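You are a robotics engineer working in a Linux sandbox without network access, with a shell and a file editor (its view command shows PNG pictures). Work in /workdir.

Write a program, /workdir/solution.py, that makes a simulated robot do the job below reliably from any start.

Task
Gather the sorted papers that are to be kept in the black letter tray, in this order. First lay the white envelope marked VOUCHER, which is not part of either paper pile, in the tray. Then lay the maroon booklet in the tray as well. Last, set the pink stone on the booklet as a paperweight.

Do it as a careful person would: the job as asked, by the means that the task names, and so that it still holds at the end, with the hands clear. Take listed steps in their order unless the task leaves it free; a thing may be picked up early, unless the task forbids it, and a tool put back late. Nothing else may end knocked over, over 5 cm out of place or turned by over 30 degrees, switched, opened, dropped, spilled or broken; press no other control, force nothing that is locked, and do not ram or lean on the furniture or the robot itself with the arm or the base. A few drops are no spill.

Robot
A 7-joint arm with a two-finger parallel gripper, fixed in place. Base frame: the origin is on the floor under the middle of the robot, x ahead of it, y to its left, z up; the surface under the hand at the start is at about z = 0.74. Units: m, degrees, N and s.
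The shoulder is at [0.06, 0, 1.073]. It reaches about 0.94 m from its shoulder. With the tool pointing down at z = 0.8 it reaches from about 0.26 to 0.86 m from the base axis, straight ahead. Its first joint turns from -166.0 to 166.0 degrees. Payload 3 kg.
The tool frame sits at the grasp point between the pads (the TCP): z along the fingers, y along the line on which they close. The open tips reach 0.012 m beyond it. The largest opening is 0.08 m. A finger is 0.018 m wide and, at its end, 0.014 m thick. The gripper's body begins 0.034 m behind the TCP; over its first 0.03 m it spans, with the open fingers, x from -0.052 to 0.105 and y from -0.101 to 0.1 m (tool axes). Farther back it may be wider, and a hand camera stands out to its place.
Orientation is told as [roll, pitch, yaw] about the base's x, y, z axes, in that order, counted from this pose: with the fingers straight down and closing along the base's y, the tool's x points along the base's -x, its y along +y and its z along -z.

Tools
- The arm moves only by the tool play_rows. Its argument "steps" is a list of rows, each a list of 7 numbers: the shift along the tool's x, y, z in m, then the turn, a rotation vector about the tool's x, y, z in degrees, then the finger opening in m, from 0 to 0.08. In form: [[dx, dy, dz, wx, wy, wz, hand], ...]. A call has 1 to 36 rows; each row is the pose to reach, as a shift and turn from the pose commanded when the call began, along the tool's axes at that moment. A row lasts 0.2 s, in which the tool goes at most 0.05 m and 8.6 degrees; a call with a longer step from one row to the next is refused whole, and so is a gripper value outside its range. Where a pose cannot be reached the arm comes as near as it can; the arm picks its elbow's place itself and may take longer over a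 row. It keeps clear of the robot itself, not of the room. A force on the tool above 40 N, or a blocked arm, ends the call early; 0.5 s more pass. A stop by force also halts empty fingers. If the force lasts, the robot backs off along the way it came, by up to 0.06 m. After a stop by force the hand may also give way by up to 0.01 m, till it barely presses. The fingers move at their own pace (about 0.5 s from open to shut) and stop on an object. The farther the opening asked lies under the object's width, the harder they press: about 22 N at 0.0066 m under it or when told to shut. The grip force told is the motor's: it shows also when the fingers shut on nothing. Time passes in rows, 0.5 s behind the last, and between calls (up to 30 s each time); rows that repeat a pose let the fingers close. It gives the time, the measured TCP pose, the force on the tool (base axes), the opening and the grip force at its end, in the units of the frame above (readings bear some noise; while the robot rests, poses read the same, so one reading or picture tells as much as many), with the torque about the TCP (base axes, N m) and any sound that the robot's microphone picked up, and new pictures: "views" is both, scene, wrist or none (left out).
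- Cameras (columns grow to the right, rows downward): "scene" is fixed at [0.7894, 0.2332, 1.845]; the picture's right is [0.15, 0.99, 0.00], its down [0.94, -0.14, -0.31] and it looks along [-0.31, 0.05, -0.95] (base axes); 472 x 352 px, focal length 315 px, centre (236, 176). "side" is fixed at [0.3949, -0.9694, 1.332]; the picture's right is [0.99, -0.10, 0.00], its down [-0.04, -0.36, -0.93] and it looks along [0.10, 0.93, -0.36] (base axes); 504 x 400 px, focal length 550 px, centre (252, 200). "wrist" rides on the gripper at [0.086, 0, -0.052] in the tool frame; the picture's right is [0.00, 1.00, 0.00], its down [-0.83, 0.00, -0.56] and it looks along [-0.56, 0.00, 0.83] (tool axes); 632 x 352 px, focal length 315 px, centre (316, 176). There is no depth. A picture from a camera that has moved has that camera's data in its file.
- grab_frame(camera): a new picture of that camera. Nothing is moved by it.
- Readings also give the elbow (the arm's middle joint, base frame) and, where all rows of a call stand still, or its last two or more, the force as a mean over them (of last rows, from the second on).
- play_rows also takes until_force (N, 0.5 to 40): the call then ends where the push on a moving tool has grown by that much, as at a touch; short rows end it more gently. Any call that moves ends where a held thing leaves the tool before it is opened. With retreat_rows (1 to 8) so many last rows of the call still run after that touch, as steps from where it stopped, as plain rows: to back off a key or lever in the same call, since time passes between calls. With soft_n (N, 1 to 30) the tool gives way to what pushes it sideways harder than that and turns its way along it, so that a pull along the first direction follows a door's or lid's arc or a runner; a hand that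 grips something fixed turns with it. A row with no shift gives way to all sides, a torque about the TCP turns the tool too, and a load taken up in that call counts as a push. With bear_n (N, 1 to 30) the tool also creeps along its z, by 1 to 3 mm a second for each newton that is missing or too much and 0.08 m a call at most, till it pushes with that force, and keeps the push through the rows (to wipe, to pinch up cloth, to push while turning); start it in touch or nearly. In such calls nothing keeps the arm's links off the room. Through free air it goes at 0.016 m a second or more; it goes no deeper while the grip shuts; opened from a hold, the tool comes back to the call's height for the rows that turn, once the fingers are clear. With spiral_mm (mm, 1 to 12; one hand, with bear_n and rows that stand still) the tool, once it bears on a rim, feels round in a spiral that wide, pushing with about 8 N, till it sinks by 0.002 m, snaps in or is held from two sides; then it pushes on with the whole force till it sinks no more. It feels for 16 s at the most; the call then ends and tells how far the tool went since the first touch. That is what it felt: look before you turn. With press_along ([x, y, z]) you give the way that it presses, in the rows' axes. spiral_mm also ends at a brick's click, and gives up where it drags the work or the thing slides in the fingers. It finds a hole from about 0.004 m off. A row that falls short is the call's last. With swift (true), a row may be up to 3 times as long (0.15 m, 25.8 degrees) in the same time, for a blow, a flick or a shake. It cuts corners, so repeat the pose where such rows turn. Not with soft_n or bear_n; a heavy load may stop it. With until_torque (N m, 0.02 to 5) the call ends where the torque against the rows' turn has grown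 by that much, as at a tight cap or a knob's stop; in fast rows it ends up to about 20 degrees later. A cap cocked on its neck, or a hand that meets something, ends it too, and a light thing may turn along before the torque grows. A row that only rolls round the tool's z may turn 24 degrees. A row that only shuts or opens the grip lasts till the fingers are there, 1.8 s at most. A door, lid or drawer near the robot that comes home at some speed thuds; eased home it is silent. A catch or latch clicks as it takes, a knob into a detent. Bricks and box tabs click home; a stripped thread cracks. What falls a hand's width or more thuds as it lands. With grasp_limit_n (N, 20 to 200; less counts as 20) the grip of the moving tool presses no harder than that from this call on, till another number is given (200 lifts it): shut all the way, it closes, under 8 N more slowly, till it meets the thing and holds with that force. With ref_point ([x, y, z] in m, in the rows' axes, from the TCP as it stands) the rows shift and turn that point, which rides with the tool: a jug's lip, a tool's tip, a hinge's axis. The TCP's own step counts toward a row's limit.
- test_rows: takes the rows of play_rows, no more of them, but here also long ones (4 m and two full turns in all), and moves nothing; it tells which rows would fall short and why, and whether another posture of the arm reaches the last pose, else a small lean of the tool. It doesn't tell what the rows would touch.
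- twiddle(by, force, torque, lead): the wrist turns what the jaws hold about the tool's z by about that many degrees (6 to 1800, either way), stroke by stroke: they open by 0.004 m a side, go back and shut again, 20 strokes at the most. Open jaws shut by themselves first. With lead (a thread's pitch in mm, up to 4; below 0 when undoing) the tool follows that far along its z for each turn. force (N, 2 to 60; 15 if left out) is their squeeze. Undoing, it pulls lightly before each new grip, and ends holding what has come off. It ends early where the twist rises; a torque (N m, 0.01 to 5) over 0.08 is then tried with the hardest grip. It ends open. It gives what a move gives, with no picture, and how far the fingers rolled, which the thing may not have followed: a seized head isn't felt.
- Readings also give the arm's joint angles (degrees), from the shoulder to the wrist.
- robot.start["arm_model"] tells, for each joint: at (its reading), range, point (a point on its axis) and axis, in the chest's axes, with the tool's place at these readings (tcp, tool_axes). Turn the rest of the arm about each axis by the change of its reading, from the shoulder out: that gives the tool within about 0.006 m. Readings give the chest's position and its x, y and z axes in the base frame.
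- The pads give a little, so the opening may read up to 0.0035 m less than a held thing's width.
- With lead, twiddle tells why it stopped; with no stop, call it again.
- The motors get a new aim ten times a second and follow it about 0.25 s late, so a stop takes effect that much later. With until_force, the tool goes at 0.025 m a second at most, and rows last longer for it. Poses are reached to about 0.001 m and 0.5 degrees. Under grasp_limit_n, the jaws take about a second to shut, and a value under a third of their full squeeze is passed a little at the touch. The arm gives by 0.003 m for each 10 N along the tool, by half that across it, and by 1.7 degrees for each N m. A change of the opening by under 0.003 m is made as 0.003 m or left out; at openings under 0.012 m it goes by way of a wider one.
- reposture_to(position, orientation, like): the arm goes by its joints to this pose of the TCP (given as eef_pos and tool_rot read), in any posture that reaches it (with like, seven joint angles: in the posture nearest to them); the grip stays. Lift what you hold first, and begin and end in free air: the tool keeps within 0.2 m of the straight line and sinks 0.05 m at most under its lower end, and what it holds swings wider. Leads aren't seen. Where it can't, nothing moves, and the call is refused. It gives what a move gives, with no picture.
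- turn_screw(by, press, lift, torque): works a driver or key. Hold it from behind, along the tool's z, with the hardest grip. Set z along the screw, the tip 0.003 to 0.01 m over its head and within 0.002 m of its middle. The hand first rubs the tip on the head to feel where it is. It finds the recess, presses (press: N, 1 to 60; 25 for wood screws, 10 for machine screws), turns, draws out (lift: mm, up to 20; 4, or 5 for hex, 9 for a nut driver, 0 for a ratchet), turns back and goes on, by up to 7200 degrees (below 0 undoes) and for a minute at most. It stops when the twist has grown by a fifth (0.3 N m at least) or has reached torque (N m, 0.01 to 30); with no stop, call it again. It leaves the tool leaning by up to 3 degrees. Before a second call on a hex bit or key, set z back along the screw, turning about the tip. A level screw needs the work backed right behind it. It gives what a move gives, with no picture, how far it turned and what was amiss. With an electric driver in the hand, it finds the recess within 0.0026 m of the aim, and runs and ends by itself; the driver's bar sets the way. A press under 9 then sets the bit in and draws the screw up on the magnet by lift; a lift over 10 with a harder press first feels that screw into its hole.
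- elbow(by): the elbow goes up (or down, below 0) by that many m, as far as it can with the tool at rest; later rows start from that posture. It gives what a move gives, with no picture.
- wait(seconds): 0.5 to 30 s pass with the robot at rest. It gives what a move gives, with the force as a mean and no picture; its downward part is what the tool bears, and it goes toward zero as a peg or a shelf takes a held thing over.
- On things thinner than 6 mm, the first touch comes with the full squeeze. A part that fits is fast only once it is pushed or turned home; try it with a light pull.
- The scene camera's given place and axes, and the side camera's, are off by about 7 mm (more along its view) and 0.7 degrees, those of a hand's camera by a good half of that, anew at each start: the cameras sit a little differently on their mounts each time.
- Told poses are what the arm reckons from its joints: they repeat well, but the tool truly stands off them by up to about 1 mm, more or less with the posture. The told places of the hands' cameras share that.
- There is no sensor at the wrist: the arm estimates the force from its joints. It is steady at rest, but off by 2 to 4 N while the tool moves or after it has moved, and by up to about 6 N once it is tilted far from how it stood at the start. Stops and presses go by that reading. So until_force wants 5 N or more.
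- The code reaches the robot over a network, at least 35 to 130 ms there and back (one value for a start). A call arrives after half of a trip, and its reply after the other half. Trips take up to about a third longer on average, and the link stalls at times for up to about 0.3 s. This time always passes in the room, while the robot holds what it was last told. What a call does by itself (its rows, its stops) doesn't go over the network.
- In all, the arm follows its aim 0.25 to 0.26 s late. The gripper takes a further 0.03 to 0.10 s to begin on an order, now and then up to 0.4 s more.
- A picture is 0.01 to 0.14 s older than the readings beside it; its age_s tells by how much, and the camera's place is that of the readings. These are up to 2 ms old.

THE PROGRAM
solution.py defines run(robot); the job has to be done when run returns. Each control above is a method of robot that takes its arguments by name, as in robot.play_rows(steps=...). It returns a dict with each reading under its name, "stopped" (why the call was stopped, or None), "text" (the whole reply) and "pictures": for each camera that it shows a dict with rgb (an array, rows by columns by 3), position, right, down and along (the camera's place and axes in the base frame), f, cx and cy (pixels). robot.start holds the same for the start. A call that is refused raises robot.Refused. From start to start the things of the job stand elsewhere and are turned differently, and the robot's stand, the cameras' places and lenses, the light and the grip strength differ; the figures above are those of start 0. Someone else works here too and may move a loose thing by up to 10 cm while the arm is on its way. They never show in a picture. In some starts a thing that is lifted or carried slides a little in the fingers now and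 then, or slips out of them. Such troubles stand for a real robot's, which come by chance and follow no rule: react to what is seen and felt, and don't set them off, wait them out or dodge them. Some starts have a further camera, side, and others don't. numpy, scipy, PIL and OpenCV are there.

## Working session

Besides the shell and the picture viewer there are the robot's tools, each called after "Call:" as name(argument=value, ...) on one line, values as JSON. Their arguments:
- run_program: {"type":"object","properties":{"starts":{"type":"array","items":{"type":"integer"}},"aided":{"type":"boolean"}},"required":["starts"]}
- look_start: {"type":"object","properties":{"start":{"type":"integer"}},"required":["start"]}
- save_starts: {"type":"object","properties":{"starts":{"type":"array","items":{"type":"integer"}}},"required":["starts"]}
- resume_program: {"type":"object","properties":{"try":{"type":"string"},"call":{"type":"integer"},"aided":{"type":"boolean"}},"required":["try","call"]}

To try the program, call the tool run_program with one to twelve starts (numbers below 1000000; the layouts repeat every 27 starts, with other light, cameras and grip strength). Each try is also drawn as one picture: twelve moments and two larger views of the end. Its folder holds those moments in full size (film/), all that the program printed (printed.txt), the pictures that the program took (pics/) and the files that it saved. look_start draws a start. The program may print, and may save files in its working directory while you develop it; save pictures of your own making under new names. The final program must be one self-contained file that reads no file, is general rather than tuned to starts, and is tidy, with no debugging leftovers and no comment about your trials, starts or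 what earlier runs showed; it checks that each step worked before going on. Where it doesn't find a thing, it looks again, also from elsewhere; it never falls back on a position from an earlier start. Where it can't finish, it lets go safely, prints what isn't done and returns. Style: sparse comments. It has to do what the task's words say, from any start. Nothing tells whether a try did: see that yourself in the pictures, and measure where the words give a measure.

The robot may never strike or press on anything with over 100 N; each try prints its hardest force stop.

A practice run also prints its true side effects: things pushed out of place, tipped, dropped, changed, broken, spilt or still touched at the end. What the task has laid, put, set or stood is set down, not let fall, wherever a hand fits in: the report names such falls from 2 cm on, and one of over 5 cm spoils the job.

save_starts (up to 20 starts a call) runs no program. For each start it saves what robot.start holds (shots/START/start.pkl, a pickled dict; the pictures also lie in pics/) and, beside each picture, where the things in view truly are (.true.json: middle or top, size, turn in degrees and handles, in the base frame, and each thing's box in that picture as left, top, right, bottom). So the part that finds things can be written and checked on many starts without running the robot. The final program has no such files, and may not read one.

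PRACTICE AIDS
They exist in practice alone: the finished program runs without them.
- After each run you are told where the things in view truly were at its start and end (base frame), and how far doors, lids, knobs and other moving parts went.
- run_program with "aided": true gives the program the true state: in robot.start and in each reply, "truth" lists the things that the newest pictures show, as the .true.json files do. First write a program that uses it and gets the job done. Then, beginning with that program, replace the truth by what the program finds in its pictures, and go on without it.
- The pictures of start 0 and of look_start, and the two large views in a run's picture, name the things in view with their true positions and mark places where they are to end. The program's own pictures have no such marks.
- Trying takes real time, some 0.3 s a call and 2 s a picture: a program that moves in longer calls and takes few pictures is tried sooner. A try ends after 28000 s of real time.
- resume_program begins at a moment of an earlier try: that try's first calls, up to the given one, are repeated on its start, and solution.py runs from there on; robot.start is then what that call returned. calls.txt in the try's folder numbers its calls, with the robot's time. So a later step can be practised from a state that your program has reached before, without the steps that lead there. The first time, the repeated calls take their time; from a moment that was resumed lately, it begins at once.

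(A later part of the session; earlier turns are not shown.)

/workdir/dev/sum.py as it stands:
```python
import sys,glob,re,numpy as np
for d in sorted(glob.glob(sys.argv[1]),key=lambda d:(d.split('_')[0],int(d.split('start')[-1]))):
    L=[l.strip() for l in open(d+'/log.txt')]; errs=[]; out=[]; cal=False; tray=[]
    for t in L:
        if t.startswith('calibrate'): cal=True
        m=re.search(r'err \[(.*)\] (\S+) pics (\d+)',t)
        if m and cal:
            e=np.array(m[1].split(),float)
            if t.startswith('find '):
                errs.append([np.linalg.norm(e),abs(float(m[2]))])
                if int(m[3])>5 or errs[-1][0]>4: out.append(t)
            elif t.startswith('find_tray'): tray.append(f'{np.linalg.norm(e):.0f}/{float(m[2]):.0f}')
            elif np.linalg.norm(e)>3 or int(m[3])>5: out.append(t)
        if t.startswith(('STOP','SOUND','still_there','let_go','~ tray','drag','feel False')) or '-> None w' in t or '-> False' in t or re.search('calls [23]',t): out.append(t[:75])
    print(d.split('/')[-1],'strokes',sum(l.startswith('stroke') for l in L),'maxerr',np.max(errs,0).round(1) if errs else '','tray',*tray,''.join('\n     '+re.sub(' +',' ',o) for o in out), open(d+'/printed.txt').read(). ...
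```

Call:
run_program(starts=[121,123,124,125,126,130,131,132,133,134,138,139], aided=false)

```text
start 121: the program ran to its end; ended at 675 s after 380 calls; force stops 0; side effects: none; picture: runs/049_start121/film.png
truly, at the start (base frame, m): voucher envelope middle [0.843, -0.215, 0.741], turned -137.0 degrees; letter tray top [0.361, 0.239, 0.744], turned 53.0 degrees; maroon booklet middle [0.6, -0.052, 0.742], turned 140.0 degrees; rose quartz stone middle [0.347, 0.711, 0.803], turned -40.0 degrees
truly, at the end (base frame, m): voucher envelope middle [0.843, -0.215, 0.741], turned -137.0 degrees; letter tray top [0.361, 0.239, 0.744], turned 53.0 degrees; maroon booklet middle [0.6, -0.052, 0.742], turned 140.0 degrees; rose quartz stone middle [0.347, 0.711, 0.803], turned -40.0 degrees; brown paper bag middle [0.958, -0.42, 0.885]; green highlighter cap middle [0.959, 0.118, 0.847], turned -118.0 degrees; black pen middle [0.971, 0.117, 0.803], turned -145.0 degrees; black pen middle [0.985, 0.114, 0.8], turned -164.0 degrees; blue pen middle [0.997, 0.117, 0.801], turned -163.0 degrees; teal marker cap middle [0.972, 0.155, 0.857], turned -119.0 degrees; speckled pen cup middle [0.986, 0.126, 0.79], turned -45.0 degrees; black pen middle [0.998, 0.13, 0.8], turned -171.0 degrees; green highlighter middle [0.974, 0.131, 0.802], turned -118.0 degrees
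truly, parts that move: button of the front black pen slides from 0 (shut) to 6 (open) mm: -0 at the start, -0 to -0 on the way, -0 at the end
Not done (the envelope could not be moved): the envelope is not in the tray; the booklet is not in the tray; the stone is not on the booklet

start 123: the program ran to its end; ended at 303 s after 176 calls; force stops 0; side effects: none; picture: runs/049_start123/film.png
truly, at the start (base frame, m): voucher envelope middle [0.841, -0.085, 0.741], turned 149.0 degrees; letter tray top [0.445, 0.229, 0.744], turned -49.0 degrees; maroon booklet middle [0.652, 0.062, 0.742], turned -138.0 degrees; rose quartz stone middle [0.383, 0.746, 0.803], turned -40.0 degrees; letter tray middle [0.445, 0.229, 0.772], turned -49.0 degrees
truly, at the end (base frame, m): voucher envelope middle [0.429, 0.213, 0.745], turned -50.0 degrees; letter tray top [0.445, 0.229, 0.744], turned -49.0 degrees; maroon booklet middle [0.403, 0.194, 0.747], turned 41.0 degrees; rose quartz stone middle [0.402, 0.194, 0.778], turned -150.0 degrees; letter tray middle [0.445, 0.229, 0.772], turned -49.0 degrees
truly, parts that move: button of the front black pen slides from 0 (shut) to 6 (open) mm: -0 at the start, -0 to -0 on the way, -0 at the end; button of the rear black pen slides from 0 (shut) to 6 (open) mm: -0 at the start, -0 to -0 on the way, -0 at the end; button of the side black pen slides from 0 (shut) to 6 (open) mm: -0 at the start, -0 to -0 on the way, -0 at the end; button of the blue pen slides from 0 (shut) to 6 (open) mm: -0 at the start, -0 to -0 on the way, -0 at the end; closet side desk drawer slides from 0 (shut) to 300 (open) mm: 0 at the start, 0 to 0 on the way, 0 at the end; top pages of the notebook turns from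 0 (shut) to 178 (open) degrees: -0 at the start, -0 to -0 on the way, -0 at the end; near louvred closet door turns from 0 (shut) to 75 (open) degrees: 0 at the start, 0 to 0 on the way, 0 at the end

start 124: the program ran to its end; ended at 324 s after 205 calls; force stops 0; side effects: none; picture: runs/049_start124/film.png
truly, at the start (base frame, m): voucher envelope middle [0.773, -0.159, 0.741], turned 58.0 degrees; letter tray top [0.381, 0.308, 0.744], turned -42.0 degrees; maroon booklet middle [0.603, 0.134, 0.742], turned 31.0 degrees; rose quartz stone middle [0.312, 0.746, 0.803], turned -40.0 degrees; letter tray middle [0.381, 0.308, 0.772], turned -42.0 degrees
truly, at the end (base frame, m): voucher envelope middle [0.354, 0.277, 0.745], turned -42.0 degrees; letter tray top [0.381, 0.308, 0.744], turned -42.0 degrees; maroon booklet middle [0.348, 0.271, 0.747], turned -133.0 degrees; rose quartz stone middle [0.345, 0.272, 0.778], turned -131.0 degrees; letter tray middle [0.381, 0.308, 0.772], turned -42.0 degrees
truly, parts that move: button of the front black pen slides from 0 (shut) to 6 (open) mm: -0 at the start, -0 to -0 on the way, -0 at the end; button of the rear black pen slides from 0 (shut) to 6 (open) mm: -0 at the start, -0 to -0 on the way, -0 at the end; button of the blue pen slides from 0 (shut) to 6 (open) mm: -0 at the start, -0 to -0 on the way, -0 at the end; button of the side black pen slides from 0 (shut) to 6 (open) mm: -0 at the start, -0 to -0 on the way, -0 at the end; closet side desk drawer slides from 0 (shut) to 300 (open) mm: 0 at the start, 0 to 0 on the way, 0 at the end; top pages of the notebook turns from 0 (shut) to 178 (open) degrees: -0 at the start, -0 to -0 on the way, -0 at the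 end; near louvred closet door turns from 0 (shut) to 75 (open) degrees: 0 at the start, 0 to 0 on the way, 0 at the end

start 125: the program ran to its end; ended at 407 s after 232 calls; force stops 3, the hardest at 40 N; side effects: none; picture: runs/049_start125/film.png
truly, at the start (base frame, m): voucher envelope middle [0.685, -0.039, 0.741], turned 178.0 degrees; letter tray top [0.347, 0.346, 0.744], turned 163.0 degrees; maroon booklet middle [0.516, 0.058, 0.742], turned 140.0 degrees; rose quartz stone middle [0.312, 0.746, 0.803], turned -40.0 degrees; letter tray middle [0.347, 0.346, 0.772], turned 163.0 degrees; navy box lid middle [0.219, 0.737, 0.759], turned -47.0 degrees; dried starfish middle [0.205, 0.762, 0.783], turned 3.0 degrees; note sheet middle [0.418, 0.612, 0.74], its own corners [[0.33, 0.631, 0.74], [0.366, 0.538, 0.74], [0.506, 0.592, 0.74], [0.47, 0.685, 0.74]], 100% lying open
truly, at the end (base frame, m): voucher envelope middle [0.334, 0.308, 0.745], turned -17.0 degrees; letter tray top [0.347, 0.346, 0.744], turned 163.0 degrees; maroon booklet middle [0.328, 0.3, 0.747], turned 73.0 degrees; rose quartz stone middle [0.325, 0.299, 0.778], turned -110.0 degrees; letter tray middle [0.347, 0.346, 0.772], turned 163.0 degrees
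truly, parts that move: button of the front black pen slides from 0 (shut) to 6 (open) mm: -0 at the start, -0 to -0 on the way, -0 at the end; button of the side black pen slides from 0 (shut) to 6 (open) mm: -0 at the start, -0 to -0 on the way, -0 at the end; button of the blue pen slides from 0 (shut) to 6 (open) mm: -0 at the start, -0 to -0 on the way, -0 at the end; top pages of the notebook turns from 0 (shut) to 178 (open) degrees: -0 at the start, -0 to -0 on the way, -0 at the end; near louvred closet door turns from 0 (shut) to 75 (open) degrees: 0 at the start, 0 to 0 on the way, 0 at the end

start 126: the program ran to its end; ended at 317 s after 173 calls; force stops 0; side effects: none; picture: runs/049_start126/film.png
truly, at the start (base frame, m): voucher envelope middle [0.817, 0.015, 0.741], turned 74.0 degrees; letter tray top [0.394, 0.367, 0.744], turned 137.0 degrees; maroon booklet middle [0.578, 0.111, 0.742], turned -174.0 degrees; rose quartz stone middle [0.347, 0.782, 0.803], turned -40.0 degrees
truly, at the end (base frame, m): voucher envelope middle [0.362, 0.336, 0.745], turned -42.0 degrees; letter tray top [0.394, 0.367, 0.744], turned 137.0 degrees; maroon booklet middle [0.358, 0.335, 0.747], turned 48.0 degrees; rose quartz stone middle [0.356, 0.338, 0.778], turned -140.0 degrees; letter tray middle [0.394, 0.367, 0.772], turned 137.0 degrees
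truly, parts that move: button of the side black pen slides from 0 (shut) to 6 (open) mm: -0 at the start, -0 to -0 on the way, -0 at the end; button of the front black pen slides from 0 (shut) to 6 (open) mm: -0 at the start, -0 to -0 on the way, -0 at the end; button of the rear black pen slides from 0 (shut) to 6 (open) mm: -0 at the start, -0 to -0 on the way, -0 at the end; button of the blue pen slides from 0 (shut) to 6 (open) mm: -0 at the start, -0 to -0 on the way, -0 at the end; top pages of the notebook turns from 0 (shut) to 178 (open) degrees: -0 at the start, -0 to -0 on the way, -0 at the end; near louvred closet door turns from 0 (shut) to 75 (open) degrees: 0 at the start, 0 to 0 on the way, 0 at the end

start 130: the program ran to its end; ended at 412 s after 261 calls; force stops 3, the hardest at 40 N; side effects: none; picture: runs/049_start130/film.png
truly, at the start (base frame, m): voucher envelope middle [0.363, -0.401, 0.741], turned -24.0 degrees; letter tray top [0.444, 0.048, 0.744], turned -69.0 degrees; maroon booklet middle [0.495, -0.252, 0.742], turned 89.0 degrees; rose quartz stone middle [0.698, 0.307, 0.803], turned -85.0 degrees; letter tray middle [0.444, 0.048, 0.773], turned -69.0 degrees; note sheet middle [0.678, 0.137, 0.74], its own corners [[0.63, 0.213, 0.74], [0.589, 0.122, 0.74], [0.726, 0.061, 0.74], [0.767, 0.152, 0.74]], 100% lying open
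truly, at the end (base frame, m): voucher envelope middle [0.408, 0.036, 0.745], turned 112.0 degrees; letter tray top [0.444, 0.048, 0.744], turned -69.0 degrees; maroon booklet middle [0.402, 0.035, 0.747], turned -158.0 degrees; rose quartz stone middle [0.401, 0.037, 0.778], turned -75.0 degrees; letter tray middle [0.444, 0.048, 0.772], turned -69.0 degrees; note sheet middle [0.678, 0.137, 0.74], its own corners [[0.63, 0.213, 0.74], [0.589, 0.122, 0.74], [0.726, 0.061, 0.74], [0.767, 0.152, 0.74]], 100% lying open
truly, parts that move: button of the front black pen slides from 0 (shut) to 6 (open) mm: -0 at the start, -0 to -0 on the way, -0 at the end; button of the side black pen slides from 0 (shut) to 6 (open) mm: -0 at the start, -0 to -0 on the way, -0 at the end; button of the blue pen slides from 0 (shut) to 6 (open) mm: -0 at the start, -0 to -0 on the way, -0 at the end; top pages of the notebook turns from 0 (shut) to 178 (open) degrees: -0 at the start, -0 to -0 on the way, -0 at the end; near louvred closet door turns from 0 (shut) to 75 (open) degrees: 0 at the start, 0 to 0 on the way, 0 at the end

start 131: the program ran to its end; ended at 341 s after 190 calls; force stops 0; side effects: none; picture: runs/049_start131/film.png
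truly, at the start (base frame, m): voucher envelope middle [0.753, -0.145, 0.741], turned -10.0 degrees; letter tray top [0.482, 0.269, 0.744], turned -48.0 degrees; maroon booklet middle [0.627, 0.056, 0.742], turned 139.0 degrees; rose quartz stone middle [0.312, 0.746, 0.803], turned -40.0 degrees; letter tray middle [0.482, 0.269, 0.772], turned -48.0 degrees
truly, at the end (base frame, m): voucher envelope middle [0.453, 0.243, 0.745], turned 132.0 degrees; letter tray top [0.482, 0.269, 0.744], turned -48.0 degrees; maroon booklet middle [0.446, 0.241, 0.747], turned 42.0 degrees; rose quartz stone middle [0.444, 0.241, 0.778], turned -50.0 degrees; letter tray middle [0.482, 0.269, 0.772], turned -48.0 degrees
truly, parts that move: button of the front black pen slides from 0 (shut) to 6 (open) mm: -0 at the start, -0 to -0 on the way, -0 at the end; button of the side black pen slides from 0 (shut) to 6 (open) mm: -0 at the start, -0 to -0 on the way, -0 at the end; button of the blue pen slides from 0 (shut) to 6 (open) mm: -0 at the start, -0 to -0 on the way, -0 at the end; top pages of the notebook turns from 0 (shut) to 178 (open) degrees: -0 at the start, -0 to -0 on the way, -0 at the end; closet side desk drawer slides from 0 (shut) to 300 (open) mm: 0 at the start, 0 to 0 on the way, 0 at the end; near louvred closet door turns from 0 (shut) to 75 (open) degrees: 0 at the start, 0 to 0 on the way, 0 at the end

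start 132: the program ran to its end; ended at 264 s after 159 calls; force stops 0; side effects: none; picture: runs/049_start132/film.png
truly, at the start (base frame, m): voucher envelope middle [0.697, -0.109, 0.741], turned -64.0 degrees; letter tray top [0.393, 0.328, 0.744], turned -58.0 degrees; maroon booklet middle [0.766, 0.063, 0.742], turned -131.0 degrees; rose quartz stone middle [0.383, 0.746, 0.803], turned -40.0 degrees; letter tray middle [0.393, 0.328, 0.772], turned -58.0 degrees
truly, at the end (base frame, m): voucher envelope middle [0.355, 0.307, 0.745], turned 122.0 degrees; letter tray top [0.393, 0.328, 0.744], turned -58.0 degrees; maroon booklet middle [0.349, 0.305, 0.747], turned 32.0 degrees; rose quartz stone middle [0.348, 0.306, 0.778], turned -130.0 degrees; letter tray middle [0.393, 0.328, 0.772], turned -58.0 degrees
truly, parts that move: button of the front black pen slides from 0 (shut) to 6 (open) mm: -0 at the start, -0 to -0 on the way, -0 at the end; button of the rear black pen slides from 0 (shut) to 6 (open) mm: -0 at the start, -0 to -0 on the way, -0 at the end; button of the side black pen slides from 0 (shut) to 6 (open) mm: -0 at the start, -0 to -0 on the way, -0 at the end; button of the blue pen slides from 0 (shut) to 6 (open) mm: -0 at the start, -0 to -0 on the way, -0 at the end; top pages of the notebook turns from 0 (shut) to 178 (open) degrees: -0 at the start, -0 to -0 on the way, -0 at the end; near louvred closet door turns from 0 (shut) to 75 (open) degrees: 0 at the start, 0 to 0 on the way, 0 at the end

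start 133: the program ran to its end; ended at 246 s after 146 calls; force stops 0; side effects: none; picture: runs/049_start133/film.png
truly, at the start (base frame, m): voucher envelope middle [0.801, -0.172, 0.741], turned 130.0 degrees; letter tray top [0.348, 0.303, 0.744], turned -84.0 degrees; maroon booklet middle [0.589, 0.054, 0.742], turned 42.0 degrees; rose quartz stone middle [0.348, 0.711, 0.803], turned -40.0 degrees; letter tray middle [0.348, 0.303, 0.772], turned -84.0 degrees
truly, at the end (base frame, m): voucher envelope middle [0.304, 0.303, 0.745], turned -84.0 degrees; letter tray top [0.348, 0.303, 0.744], turned -84.0 degrees; maroon booklet middle [0.298, 0.302, 0.747], turned -174.0 degrees; rose quartz stone middle [0.299, 0.299, 0.778], turned 0.0 degrees; letter tray middle [0.348, 0.303, 0.772], turned -84.0 degrees
truly, parts that move: button of the front black pen slides from 0 (shut) to 6 (open) mm: -0 at the start, -0 to -0 on the way, -0 at the end; button of the side black pen slides from 0 (shut) to 6 (open) mm: -0 at the start, -0 to -0 on the way, -0 at the end; button of the blue pen slides from 0 (shut) to 6 (open) mm: -0 at the start, -0 to -0 on the way, -0 at the end; closet side desk drawer slides from 0 (shut) to 300 (open) mm: 0 at the start, 0 to 0 on the way, 0 at the end; top pages of the notebook turns from 0 (shut) to 178 (open) degrees: -0 at the start, -0 to -0 on the way, -0 at the end; near louvred closet door turns from 0 (shut) to 75 (open) degrees: 0 at the start, 0 to 0 on the way, 0 at the end

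start 134: the program ran to its end; ended at 303 s after 173 calls; force stops 0; side effects: none; picture: runs/049_start134/film.png
truly, at the start (base frame, m): voucher envelope middle [0.854, -0.084, 0.741], turned 137.0 degrees; letter tray top [0.411, 0.253, 0.744], turned -147.0 degrees; maroon booklet middle [0.704, 0.112, 0.742], turned 116.0 degrees; rose quartz stone middle [0.383, 0.746, 0.803], turned -40.0 degrees; letter tray middle [0.411, 0.253, 0.772], turned -147.0 degrees
truly, at the end (base frame, m): voucher envelope middle [0.385, 0.295, 0.745], turned -148.0 degrees; letter tray top [0.411, 0.253, 0.744], turned -147.0 degrees; maroon booklet middle [0.381, 0.298, 0.747], turned 122.0 degrees; rose quartz stone middle [0.378, 0.301, 0.778], turned -150.0 degrees; letter tray middle [0.411, 0.253, 0.772], turned -147.0 degrees
truly, parts that move: button of the front black pen slides from 0 (shut) to 6 (open) mm: -0 at the start, -0 to -0 on the way, -0 at the end; button of the side black pen slides from 0 (shut) to 6 (open) mm: -0 at the start, -0 to -0 on the way, -0 at the end; button of the blue pen slides from 0 (shut) to 6 (open) mm: -0 at the start, -0 to -0 on the way, -0 at the end; button of the rear black pen slides from 0 (shut) to 6 (open) mm: -0 at the start, -0 to -0 on the way, -0 at the end; top pages of the notebook turns from 0 (shut) to 178 (open) degrees: -0 at the start, -0 to -0 on the way, -0 at the end; near louvred closet door turns from 0 (shut) to 75 (open) degrees: 0 at the start, 0 to 0 on the way, 0 at the end

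start 138: the program ran to its end; ended at 343 s after 198 calls; force stops 1, the hardest at 40 N; side effects: none; picture: runs/049_start138/film.png
truly, at the start (base frame, m): voucher envelope middle [0.44, -0.506, 0.741], turned -177.0 degrees; letter tray top [0.426, 0.094, 0.744], turned 79.0 degrees; maroon booklet middle [0.365, -0.195, 0.742], turned 150.0 degrees; rose quartz stone middle [0.749, 0.407, 0.803], turned -85.0 degrees; letter tray middle [0.426, 0.094, 0.772], turned 79.0 degrees; note sheet middle [0.728, 0.237, 0.74], its own corners [[0.68, 0.313, 0.74], [0.639, 0.221, 0.74], [0.776, 0.16, 0.74], [0.817, 0.252, 0.74]], 100% lying open; navy box lid middle [0.676, 0.466, 0.759], turned -92.0 degrees; dried starfish middle [0.684, 0.494, 0.783], turned -42.0 degrees; navy keepsake box middle [0.676, 0.466, 0.755], turned -92.0 degrees
truly, at the end (base frame, m): voucher envelope middle [0.387, 0.106, 0.745], turned 79.0 degrees; letter tray top [0.426, 0.094, 0.744], turned 79.0 degrees; maroon booklet middle [0.379, 0.109, 0.747], turned -11.0 degrees; rose quartz stone middle [0.38, 0.114, 0.778], turned 165.0 degrees; letter tray middle [0.426, 0.094, 0.772], turned 79.0 degrees
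truly, parts that move: button of the front black pen slides from 0 (shut) to 6 (open) mm: -0 at the start, -0 to -0 on the way, -0 at the end; button of the side black pen slides from 0 (shut) to 6 (open) mm: -0 at the start, -0 to -0 on the way, -0 at the end; button of the rear black pen slides from 0 (shut) to 6 (open) mm: -0 at the start, -0 to -0 on the way, -0 at the end; button of the blue pen slides from 0 (shut) to 6 (open) mm: -0 at the start, -0 to -0 on the way, -0 at the end; top pages of the notebook turns from 0 (shut) to 178 (open) degrees: -0 at the start, -0 to -0 on the way, -0 at the end; near louvred closet door turns from 0 (shut) to 75 (open) degrees: 0 at the start, 0 to 0 on the way, 0 at the end

start 139: the program ran to its end; ended at 308 s after 181 calls; force stops 0; side effects: none; picture: runs/049_start139/film.png
truly, at the start (base frame, m): voucher envelope middle [0.367, -0.534, 0.741], turned 81.0 degrees; letter tray top [0.445, 0.044, 0.744], turned 99.0 degrees; maroon booklet middle [0.31, -0.305, 0.742], turned -153.0 degrees; rose quartz stone middle [0.698, 0.307, 0.803], turned -85.0 degrees; letter tray middle [0.445, 0.044, 0.773], turned 99.0 degrees; note sheet middle [0.678, 0.137, 0.74], its own corners [[0.63, 0.213, 0.74], [0.589, 0.122, 0.74], [0.726, 0.06, 0.74], [0.767, 0.152, 0.74]], 100% lying open; navy box lid middle [0.626, 0.366, 0.759], turned -92.0 degrees; dried starfish middle [0.634, 0.394, 0.783], turned -42.0 degrees
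truly, at the end (base frame, m): voucher envelope middle [0.402, 0.038, 0.745], turned -80.0 degrees; letter tray top [0.445, 0.044, 0.744], turned 99.0 degrees; maroon booklet middle [0.395, 0.037, 0.747], turned 9.0 degrees; rose quartz stone middle [0.392, 0.036, 0.778], turned -85.0 degrees; letter tray middle [0.445, 0.044, 0.772], turned 99.0 degrees; note sheet middle [0.678, 0.137, 0.74], its own corners [[0.63, 0.213, 0.74], [0.589, 0.122, 0.74], [0.726, 0.06, 0.74], [0.767, 0.152, 0.74]], 100% lying open
truly, parts that move: button of the front black pen slides from 0 (shut) to 6 (open) mm: -0 at the start, -0 to -0 on the way, -0 at the end; button of the side black pen slides from 0 (shut) to 6 (open) mm: -0 at the start, -0 to -0 on the way, -0 at the end; button of the blue pen slides from 0 (shut) to 6 (open) mm: -0 at the start, -0 to -0 on the way, -0 at the end; top pages of the notebook turns from 0 (shut) to 178 (open) degrees: -0 at the start, -0 to -0 on the way, -0 at the end; near louvred closet door turns from 0 (shut) to 75 (open) degrees: 0 at the start, 0 to 0 on the way, 0 at the end
```

```bash
cd /workdir; python3 dev/sum.py 'runs/049_*' | cut -c1-100 | grep -v "carry_stone\|move_stone"
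```

```text
049_start121 strokes 40 maxerr  tray 
     still_there envelope -> False #31
     still_there envelope -> False #40
     still_there envelope -> False #46
     still_there envelope -> False #54
     still_there envelope -> False #63
     still_there envelope -> False #75
     still_there envelope -> False #83
     still_there envelope -> False #92
     still_there envelope -> False #101
     still_there envelope -> False #110
     still_there envelope -> False #119
     still_there envelope -> False #131
     still_there envelope -> False #137
     still_there envelope -> False #143
     still_there envelope -> False #149
     still_there envelope -> False #158
     still_there envelope -> False #167
     still_there envelope -> False #180
     still_there envelope -> False #190
     still_there envelope -> False #199
     still_there envelope -> False #208
     still_there envelope -> False #217
     still_there envelope -> False #226
     still_there envelope -> False #238
     still_there envelope -> False #247
     still_there envelope -> False #256
     still_there envelope -> False #265
     still_there envelope -> False #274
     still_there envelope -> False #283
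     still_there envelope -> False #295
     still_there envelope -> False #301
     still_there envelope -> False #307
     still_there envelope -> False #316
     still_there envelope -> False #325
     still_there envelope -> False #331
     still_there envelope -> False #344
     still_there envelope -> False #353
     still_there envelope -> False #363
     still_there envelope -> False #369
     still_there envelope -> False #378
     let_go -> None #380 Not done (the envelope could not be moved): the envelope is not in the tray
049_start123 strokes 8 maxerr  tray  
049_start124 strokes 9 maxerr  tray  
049_start125 strokes 12 maxerr  tray 
     STOP #35 stopped in row 14: the force on the tool passed its limit at 40 N 
     STOP #47 stopped in row 3: the force on the tool passed its limit at 40 N (
     STOP #153 stopped in row 18: the force on the tool passed its limit at 40 N 
049_start126 strokes 8 maxerr  tray  
049_start130 strokes 12 maxerr  tray 
     STOP #52 stopped in row 14: the force on the tool passed its limit at 40 N 
     STOP #70 stopped in row 8: the force on the tool passed its limit at 40 N (
     STOP #80 stopped in row 8: the force on the tool passed its limit at 40 N ( 
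049_start131 strokes 10 maxerr  tray  
049_start132 strokes 5 maxerr  tray  
049_start133 strokes 5 maxerr  tray  
049_start134 strokes 8 maxerr  tray  
049_start138 strokes 10 maxerr  tray 
     STOP #32 stopped in row 33: the force on the tool passed its limit at 40 N  
049_start139 strokes 8 maxerr  tray  
```

```bash
cd /workdir; ls runs/049_start121 | head -30; ls runs/049_start121/pics | head -20; cut -c1-200 runs/049_start121/log.txt | head -40; cat dev/c_scout.py
```

```text
calls.txt
film
film.png
log.txt
pics
printed.txt
rec.pkl
solution.py
000_scene.json
000_scene.png
000_side.json
000_side.png
000_wrist.json
000_wrist.png
002_wrist.json
002_wrist.png
003_scene.json
003_scene.png
006_wrist.json
006_wrist.png
007_scene.json
007_scene.png
009_wrist.json
009_wrist.png
011_wrist.json
011_wrist.png
014_wrist.json
014_wrist.png
     find booklet -> [0.413 0.091] -85  pics 2 #9
   calibrate -> None [ 0.32   3.422 -1.119] [ 0.188  0.216 -0.163] pics 6 #17
   find_tray -> [0.042 0.131] 8  pics 2 #20
 survey -> None  #20
 find envelope -> [0.703 0.154] 88  pics 5 #29
 stroke  envelope [0.654 0.085]
   still_there envelope -> False  #31
 find envelope -> [0.703 0.154] 88  pics 3 #38
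 stroke  envelope [0.654 0.085]
   still_there envelope -> False  #40
 find envelope -> [0.701 0.159] 87  pics 1 #43
 stroke  envelope [0.654 0.085]
   still_there envelope -> False  #46
 find envelope -> [0.701 0.16 ] 87  pics 2 #51
 stroke  envelope [0.654 0.085]
   still_there envelope -> False  #54
 find envelope -> [0.702 0.154] 88  pics 3 #61
 stroke  envelope [0.654 0.085]
   still_there envelope -> False  #63
 find_tray -> [0.043 0.131] 8  pics 1 #65
 find booklet -> [0.416 0.096] -84  pics 1 #67
 find envelope -> [0.703 0.154] 88  pics 3 #73
 stroke  envelope [0.654 0.085]
   still_there envelope -> False  #75
 find envelope -> [0.701 0.159] 87  pics 2 #80
 stroke  envelope [0.654 0.085]
   still_there envelope -> False  #83
 find envelope -> [0.703 0.154] 88  pics 3 #90
 stroke  envelope [0.654 0.085]
   still_there envelope -> False  #92
 find envelope -> [0.703 0.154] 88  pics 3 #99
 stroke  envelope [0.654 0.085]
   still_there envelope -> False  #101
 find envelope -> [0.702 0.154] 88  pics 3 #108
 stroke  envelope [0.654 0.085]
   still_there envelope -> False  #110
 find envelope -> [0.703 0.154] 88  pics 3 #117
 stroke  envelope [0.654 0.085]
   still_there envelope -> False  #119
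 find_tray -> [0.043 0.132] 8  pics 1 #121


class Scout:
    """Finds the desk and the things on it, moving the hand's camera as needed."""

    def __init__(self, robot, arm):
        self.robot, self.arm = robot, arm
        self.mount = np.zeros(6)
        self.tint = self.desk = self.tray = self.stone = None
        self.spots = {}

    def wrist(self):
        views = []
        while len(views) < 4 and not (views and views[-1].blown.mean() < 0.03):
            views.append(View(self.robot.grab_frame(camera='wrist')['pictures']['wrist'], self.arm.width))
        view = min(views, key=lambda view: view.blown.mean())
        view.seat(self.mount)
        if self.tint is not None:
            view.balance(self.tint, self.tray)
        return view

    def scene(self):
        view = View(self.robot.grab_frame(camera='scene')['pictures']['scene'])
        if self.desk:
            view.balance(desk_tint(view, self.desk), self.tray)
        return view

    def look_at(self, xy, z=LOOK_Z, yaw=None):
        """A wrist picture from above with the point near its middle."""
        arm, desk = self.arm, self.desk
        yaw = arm.bearing(xy) if yaw is None else yaw
        for pitch in (0, 10, 20, 30):
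            camera = axes_of(pose([0, 0], 0, 0, pitch=pitch)) @ CAMERA
            at = xy - (camera[0] + (z + camera[2] - DESK_Z) * np.tan(np.radians(30 - pitch))) * unit(yaw)
            if norm(at - arm.shoulder) > 0.34:
                break
        at = arm.shoulder + np.clip(norm(at - arm.shoulder), 0.34, 0.68) * unit(arm.bearing(at))
        at = desk.at(np.minimum(desk.uv(at), [desk.end - 0.04, np.inf]))
        arm.travel(pose(at, z, yaw, pitch=pitch), None if arm.holding else OPEN)
        return self.wrist()

    def leads(self, last_seen, spot_in):
        """Places worth a close look: where a thing was last seen, then whatever wider views suggest."""
        if last_seen is not None:
            yield last_seen
            yield from spot_in(self.look_at(last_seen, HIGH_Z))
        yield from spot_in(self.scene())
        for v, z in ((0.17, HIGH_Z), (0.45, HIGH_Z), (0.15, LOOK_Z)):
            for u in np.arange(0.15, DESK_LENGTH, 0.22):
                yield from spot_in(self.look_at(self.desk.at([self.desk.end - u, v]), z))
            yield from spot_in(self.scene())

    def survey(self):
        arm, views = self.arm, []
        for bearing in (15, -20, 50):
            arm.travel(pose(arm.shoulder + 0.42 * unit(bearing), HIGH_Z, bearing - 80), OPEN)
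            views += [self.wrist(), self.scene()]
            rough = guess_desk(views, arm.shoulder)
            if rough:
                arm.travel(pose(rough.at([0.36, 0.15]), HIGH_Z, rough.yaw))
                along_edge = self.wrist()
                self.desk = measure_desk(along_edge, rough, arm.shoulder)
            if self.desk:
                break
        else:
            raise GiveUp("the desk's edge was not found")
        arm.desk = self.desk
        self.tint = desk_tint(along_edge, self.desk)
        self.calibrate()
        along_edge.seat(self.mount)
        along_edge.balance(self.tint, None)
        arm.desk = self.desk = measure_desk(along_edge, self.desk, arm.shoulder) or self.desk
        self.find_tray()
        seen = self.paper(along_edge, ENVELOPE)
        if seen:
            self.spots[ENVELOPE] = seen.spot

    def calibrate(self):
        """Looks at the booklet from several sides to learn how the camera sits on the hand."""
        for _ in range(3):
            centre = self.find(BOOKLET).centre
            views = []
            for twist, height, aside in ((-50, 0.19, 0.0), (10, 0.3, 0.12), (70, 0.25, -0.1), (140, 0.19, 0.0)):
                yaw = self.arm.bearing(centre) + twist
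                views.append(self.look_at(centre + aside * unit(yaw + 90), DESK_Z + height, yaw))
            pairs = [(view, seen) for view in views for seen in [self.paper(view, BOOKLET)] if seen and seen.sure]
            mount = fit_mount(pairs, BOOKLET, DESK_Z + BOOKLET.thick / 2) if len(pairs) > 2 else None
            if mount is not None:
                self.mount = mount
                return

    def in_tray(self, points, slack=0.0):
        return self.tray is not None and beyond(points, self.tray, TRAY_LENGTH, TRAY_WIDTH).max() < slack

    def paper(self, view, paper):
        """The best sighting of a paper in a view, or None."""
        sightings = []
        for spot in rectangles(view, view.shows(paper), self.desk, DESK_Z, paper.length, paper.width, 3):
            seen = fit_paper(view, paper, spot, DESK_Z + paper.thick + TRAY_FLOOR * self.in_tray(spot.centre))
            if seen and seen.support > 0.3 and self.desk.in_front(seen.spot.centre):
                sightings.append(seen)
        return max(sightings, key=lambda seen: (seen.sure, seen.support), default=None)

    def find(self, paper, partly_hidden=False):
        def spot_in(view):
            seen = self.paper(view, paper)
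            return [seen.spot.centre] if seen else []

        for xy in self.leads(self.spots[paper].centre if paper in self.spots else None, spot_in):
            for attempt in range(4):
                u, v = self.desk.uv(xy)
                if attempt == 0 and v < 0.06 and u > 0.3:
                    view = self.look_at(self.desk.at([u, 0.07]), yaw=self.desk.yaw)
                else:
                    view = self.look_at(xy, yaw=self.arm.bearing(xy) + (0, 0, 70, 140)[attempt])
                seen = self.paper(view, paper)
                if seen is None:
                    break
                if (seen.sure or partly_hidden) and norm(seen.spot.centre - xy) < 0.08:
                    self.spots[paper] = seen.spot
                    return seen.spot
                xy = seen.spot.centre
        raise GiveUp(f'the {paper.name} was not found')

    def still_there(self, paper):
        """False if the hand's camera shows that a paper has left its spot."""
        view, spot = self.wrist(), self.spots[paper]
        points = np.concatenate([corners(*spot, k * paper.length, j * paper.width)
                                 for k in (0.2, 0.5, 0.85) for j in (0.25, 0.75)])
        likeness = np.maximum(view.shows(paper), view.blown & (paper is ENVELOPE))
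        return (view.sample(likeness, points, DESK_Z + paper.thick) < 0.3).mean() < 0.12

    def find_tray(self):
        def spot_in(view):
            black = view.black * (self.desk.inset(view.ground(view.pixels, DESK_Z)) > 0)
            spots = rectangles(view, black, self.desk, DESK_Z + 0.02, TRAY_LENGTH, TRAY_WIDTH, 2)
            return [spot.centre for spot in spots if self.desk.in_front(spot.centre)][:1]

        for xy in self.leads(self.tray and self.tray.centre, spot_in):
            for _ in range(3):
                view = self.look_at(xy, DESK_Z + 0.40)
                spot, share = fit_tray(view, self.desk, [Spot(xy, angle) for angle in range(0, 360, 45)])
                if share < 0.65 or not self.desk.in_front(spot.centre):
                    break
                if norm(spot.centre - xy) < 0.05:
                    self.tray = spot
                    return spot
                xy = spot.centre
        raise GiveUp('the tray was not found')

    def look_down_on(self, centre, yaw, side, back):
        at = centre[:2] + back * unit(yaw) + side * unit(yaw + 90)
        self.arm.travel(pose(at, max(centre[2] + 0.13, HOVER_Z + 0.04), yaw, pitch=32), OPEN)
        return self.wrist()

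    def find_stone(self):
        def spot_in(view):
            hull = see_stone(view, self.desk, DESK_Z + 0.05)
            return [] if hull is None else [view.ground(hull.mean(0), DESK_Z + 0.05)]

        for xy in self.leads(self.stone and self.stone.centre[:2], spot_in):
            aim, bearing = lift(xy, DESK_Z + 0.05), self.arm.bearing(xy)
            yaw = bearing + 165 if norm(xy - self.arm.shoulder) > 0.58 else min(bearing + 30, self.desk.yaw + 90)
            for attempt, (side, back) in enumerate(((0.06, 0.06), (0.04, 0.08), (0.06, 0.09), (0.03, 0.04))):
                views = [self.look_down_on(aim, yaw, way * side, back) for way in (1, -1)]
                seen = [(view, see_stone(view, self.desk, aim[2])) for view in views]
                seen = [(view, hull) for view, hull in seen if hull is not None]
                if not seen:
                    break
                planes = [tangents(*pair) for pair in seen]
                if len(seen) == 2 and min(map(len, planes)) > 24:
                    stone, miss = fit_stone(np.vstack(planes))
                    if miss < 0.0012 + 0.0003 * attempt and -0.015 < foot(stone) - DESK_Z < 0.09:
                        self.stone = Stone(stone.centre + [0, 0, max(DESK_Z - foot(stone), 0)], stone.axes)
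                        return self.stone
                aim = lift(seen[-1][0].ground(seen[-1][1].mean(0), aim[2]), aim[2])
        raise GiveUp('the stone was not found')

    def stone_still_there(self):
        view, stone = self.wrist(), self.stone
        hull = see_stone(view, self.desk, stone.centre[2])
        planes = [] if hull is None else tangents(view, hull)
        if len(planes) < 12:
            return False
        reach = (planes[:, :3] @ (stone.centre + STONE_SHAPE @ stone.axes.T).T).max(1)
        return np.median(np.abs(reach - planes[:, 3])) < 0.0035
```

```bash
cd /workdir; cat dev/e_job.py
```

```text
class Job:
    def __init__(self, robot):
        self.arm = Arm(robot)
        self.scout = Scout(robot, self.arm)
        self.failed_approaches = []
        self.todo = ['the envelope is not in the tray', 'the booklet is not in the tray',
                     'the stone is not on the booklet']

    def do(self):
        self.scout.survey()
        for paper in (ENVELOPE, BOOKLET):
            self.file(paper)
            self.todo.pop(0)
        self.weigh_down()
        self.todo.pop(0)
        self.arm.move(self.arm.raised(HIGH_Z))

    def file(self, paper):
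        scout, desk = self.scout, self.scout.desk
        other = BOOKLET if paper is ENVELOPE else ENVELOPE
        for attempt in range(1, 41):
            if attempt % 6 == 0:
                scout.find_tray()
                if paper is ENVELOPE:
                    scout.find(other)
            spot = scout.find(paper)
            if scout.in_tray(outline(paper, *spot)):
                return
            if self.graspable(paper, spot):
                depth = self.take(paper, spot)
                if depth:
                    self.deliver(paper, depth)
                continue
            planner = Planner(self.arm, desk, scout.tray)
            others = [outline(other, *scout.spots[other])] if paper is ENVELOPE else []
            route = planner.route(paper, spot, others)
            if route:
                place, turn, goal = route
                if place is not None:
                    self.stroke(planner, paper, place)
                elif turn:
                    self.stroke(planner, paper, spot.centre, turn)
                else:
                    short = 0.008 if norm(goal - spot.centre) > 0.04 else 0.0
                    self.stroke(planner, paper, goal + short * desk.axes[1])
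                continue
            place = planner.parking(paper, spot, other, scout.find(other)) if others else None
            if place is None:
                raise GiveUp(f'there is no free way to slide the {paper.name} to the edge')
            self.stroke(planner, other, place)
            scout.find(other)
        raise GiveUp(f'the {paper.name} could not be moved')

    def stroke(self, planner, paper, goal, turn=0.0):
        """Presses the fingertips on a paper and drags it to the goal, or turns it in place."""
        arm, scout = self.arm, self.scout
        spot = scout.spots[paper]
        twist = np.clip(turn * (1.65 if paper is ENVELOPE else 1.07), -60, 60)
        press = planner.press(spot, goal, bool(turn), twist)
        if press is None:
            raise GiveUp(f'the {paper.name} is out of reach')
        if not arm.travel(pose(press.at, HOVER_Z, press.yaw, pitch=press.pitch), press.grip):
            return
        if not scout.still_there(paper):
            return
        top = DESK_Z + paper.thick + TIP
        arm.move(arm.raised(top + 0.014))
        arm.feel(arm.raised(top - 0.008), 0.005, 0.012)
        bear = dict(bear_n=14 if turn else 10, press_along=(axes_of(arm.pose).T @ [0, 0, -1]).tolist())
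        arm.play([arm.pose] * 4, **bear)
        start = arm.pose
        if turn:
            # A paper only turns with the fingers while it also slides.
            rows = 6 * int(np.ceil(abs(twist) / 11))
            yaws = start[5] + twist * np.arange(1, rows + 1) / rows
            sway = WIGGLE * np.sin(np.arange(1, rows + 1) * np.pi / 3)
            arm.play([np.r_[start[:2] + s * unit(yaw), start[2:5], yaw] for s, yaw in zip(sway, yaws)], **bear)
        else:
            arm.move(start + np.r_[goal - spot.centre, 0, 0, 0, 0], step=0.012, **bear)
        scout.spots[paper] = Spot(spot.centre + arm.pose[:2] - start[:2], spot.angle)
        arm.move(arm.raised(start[2] + 0.01), arm.raised(HOVER_Z))

    def overhang(self, paper, spot):
        return paper.width / 2 - self.scout.desk.uv(spot.centre)[1]

    def graspable(self, paper, spot):
        desk = self.scout.desk
        return (abs(wrap(spot.angle - desk.yaw, 180)) < SQUARE
                and self.overhang(paper, spot) > paper.overhang - 0.005
                and 0.35 < desk.uv(spot.centre)[0] < desk.end - 0.09)

    def take(self, paper, spot):
        """Pinches the overhanging side with a level hand and lifts. Gives the grip's depth, or None."""
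        arm, scout = self.arm, self.scout
        yaw = scout.desk.yaw + wrap(spot.angle - scout.desk.yaw, 180)
        inward = unit(yaw + 90)
        depth = min(self.overhang(paper, spot) - TIP - 0.007, 0.018)
        at = spot.centre - (paper.width / 2 - depth) * inward
        before = at - 0.06 * inward
        z = DESK_Z + paper.thick / 2 + 0.0005
        if not arm.move(pose(before, z + 0.16, yaw, 45), grip=0.04) or not scout.still_there(paper):
            return None
        if not arm.move(pose(before, z + 0.06, yaw, 90), pose(before, z, yaw, 90)):
            return None
        arm.feel(pose(at, z, yaw, 90), 0.01, 0.003, 8)
        depth -= (at - arm.pose[:2]) @ inward
        arm.play([arm.pose] * 2, grip=0.0)
        if not arm.holding:
            arm.play([arm.pose] * 2, grip=0.04)
            arm.move(pose(before, z, yaw, 90), pose(before, z + 0.16, yaw, 45), step=0.02)
            return None
        arm.move(pose(at, z + 0.02, yaw, 90), pose(at + 0.02 * inward, z + 0.09, yaw, 45),
                 pose(at + 0.13 * inward, z + 0.10, yaw, 45), step=0.02, spin=5)
        scout.spots[paper] = Spot(arm.pose[:2], spot.angle)
        return depth if arm.holding else None

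    def deliver(self, paper, depth):
        """Lays the held paper in the tray, or back on the desk if something is in the way."""
        arm, scout = self.arm, self.scout
        home, home_yaw = arm.pose[:2] - 0.06 * unit(arm.pose[5] + 90), arm.pose[5]
        arm.move(arm.raised(LOOK_Z), step=0.03)
        tray = scout.find_tray()
        yaw = scout.desk.yaw + 135 + wrap(tray.angle - 90 - scout.desk.yaw - 135, 180)
        floor = DESK_Z + TRAY_FLOOR + (ENVELOPE.thick if paper is BOOKLET else 0)
        if not self.lay(paper, depth, tray.centre - 0.005 * unit(yaw + 90), yaw, floor) and arm.holding:
            self.lay(paper, depth, home, home_yaw, DESK_Z)
        if arm.holding:
            raise GiveUp(f'the {paper.name} could not be laid down')

    def lay(self, paper, depth, near_edge, yaw, floor):
        """Stands the far edge on the floor and lets the near edge down on the lower finger."""
        arm, spots = self.arm, self.scout.spots
        ahead, lean = unit(yaw + 90), np.sqrt(0.5)
        reach = paper.width - depth
        at = near_edge + (paper.width - reach * lean) * ahead
        z = floor + 0.002 + reach * lean
        way = arm.raised(max(arm.pose[2], LOOK_Z)), pose(at, LOOK_Z, yaw, 45), pose(at, CARRY_Z, yaw, 45)
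        arrived = arm.move(*way, step=0.03, spin=6) and arm.holding and arm.feel(pose(at, z, yaw, 45), 0.01, 0.015)
        spots[paper] = Spot(arm.pose[:2], arm.pose[5])
        if not arrived:
            return False
        for grip in (0.02, 0.05, OPEN):
            arm.play([arm.pose] * 2, grip=grip)
        at = near_edge + ((OPEN / 2 - TIP) * lean + 0.004) * ahead
        z = floor + 0.007 + (TIP + OPEN / 2 + 0.014) * lean
        arm.feel(pose(at, z, yaw, 45), 0.005, 0.004, 8)
        at = at - 0.016 * ahead
        arm.feel(pose(at, z, yaw, 45), 0.004, 0.004, 8)
        arm.move(pose(at, CARRY_Z, yaw, 45))
        spots[paper] = Spot(near_edge + paper.width / 2 * ahead, yaw)
        return True

    def weigh_down(self):
        """Sets the stone on the booklet. If it has fallen over, it is first stood up on the bare desk."""
        scout, placed = self.scout, False
        for attempt in range(16):
            stone = scout.find_stone()
            hides_edge = -0.03 <= self.off_booklet(stone) < 0.05
            booklet = scout.find(BOOKLET, hides_edge)
            if not scout.in_tray(outline(BOOKLET, *booklet), 0.01):
                raise GiveUp('the booklet has left the tray')
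            ready = tilt(stone.axes) < 1 or attempt > 11
            if placed and ready and self.off_booklet(stone) < -0.03:
                return
            if ready:
                target = lift(booklet.centre, DESK_Z + TRAY_FLOOR + ENVELOPE.thick + BOOKLET.thick)
            else:
                target = lift(Planner(self.arm, scout.desk, scout.tray).bare_place(), DESK_Z)
            placed = self.move_stone(stone, target) and ready
            scout.find_tray()
        raise GiveUp('the stone could not be set on the booklet')

    def off_booklet(self, stone):
        return beyond(stone.centre[:2], self.scout.spots[BOOKLET], BOOKLET.length, BOOKLET.width)

    def move_stone(self, stone, target):
        arm, scout = self.arm, self.scout
        planner = StonePlanner(arm, scout.tray)
        plan = planner.plan(stone, target, self.failed_approaches)
        if plan is None:
            self.drag_stone(stone, planner.way_out(stone))
            return False
        pick, put = plan
        self.failed_approaches.append(pick)
        if not arm.travel(arm.backed(0.08, pick), OPEN) or not scout.stone_still_there():
            return False
        arm.move(arm.backed(0.05, pick), step=0.02)
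        if not arm.feel(pick, 0.005, 0.008):
            arm.move(arm.backed(0.08, pick), step=0.02)
            if scout.stone_still_there():
                self.drag_stone(stone, unit(heading(target - stone.centre)))
            return False
        self.failed_approaches.clear()
        if arm.stopped:
            arm.move(arm.backed(0.001))
        arm.play([arm.pose] * 2, grip=0.0)
        placed = arm.width > 0.04 and self.carry_stone(put)
        if not placed and arm.width > 0.04:
            self.carry_stone(pick)
        scout.stone = Stone(arm.pose[:3], stone.axes)
        arm.play([arm.pose] * 3, grip=OPEN)
        arm.move(arm.backed(0.07), step=0.015)
        return placed

    def carry_stone(self, goal):
        """Brings the held stone down by touch at a pose. False if it was lost or something is in the way."""
        arm = self.arm
        z = max(arm.pose[2], goal[2]) + 0.025
        if norm(goal[:2] - arm.pose[:2]) > 0.05:
            z = max(z, DESK_Z + TRAY_HEIGHT + 0.055)
        return (arm.move(arm.raised(z), step=0.015)
                and arm.move(np.r_[goal[:2], z, goal[3:]], step=0.025, spin=6)
                and arm.feel(goal - [0, 0, 0.01, 0, 0, 0], 0.008, 0.03) and arm.width > 0.04)

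    def drag_stone(self, stone, way):
        """Draws a stone that lies too close to something into the open, with the fingertips on its top."""
        arm = self.arm
        xy = stone.centre[:2]
        top = stone.centre[2] + (STONE_SHAPE @ stone.axes[2]).max() + TIP
        yaw = arm.bearing(xy) + 45 + wrap(heading(way) - arm.bearing(xy) - 45, 180)
        if arm.travel(pose(xy, top + 0.03, yaw), 0.0):
            arm.feel(arm.raised(top - 0.02), 0.005, 0.025)
            arm.play([arm.pose] * 4, bear_n=8)
            arm.move(arm.pose + np.r_[0.03 * way, 0, 0, 0, 0], step=0.005, bear_n=8)
            arm.move(arm.raised(top + 0.03), step=0.015)

    def let_go(self):
        arm = self.arm
        if arm.holding:
            arm.move(arm.raised(DESK_Z + 0.02), step=0.01, until_force=6)
        arm.play([arm.pose] * 3, grip=OPEN)
        arm.move(arm.raised(max(arm.pose[2], LOOK_Z)), step=0.02)


def run(robot):
    job = Job(robot)
    try:
        job.do()
    except (GiveUp, robot.Refused) as reason:
        job.let_go()
        print(f'Not done ({reason}):', '; '.join(job.todo))
```

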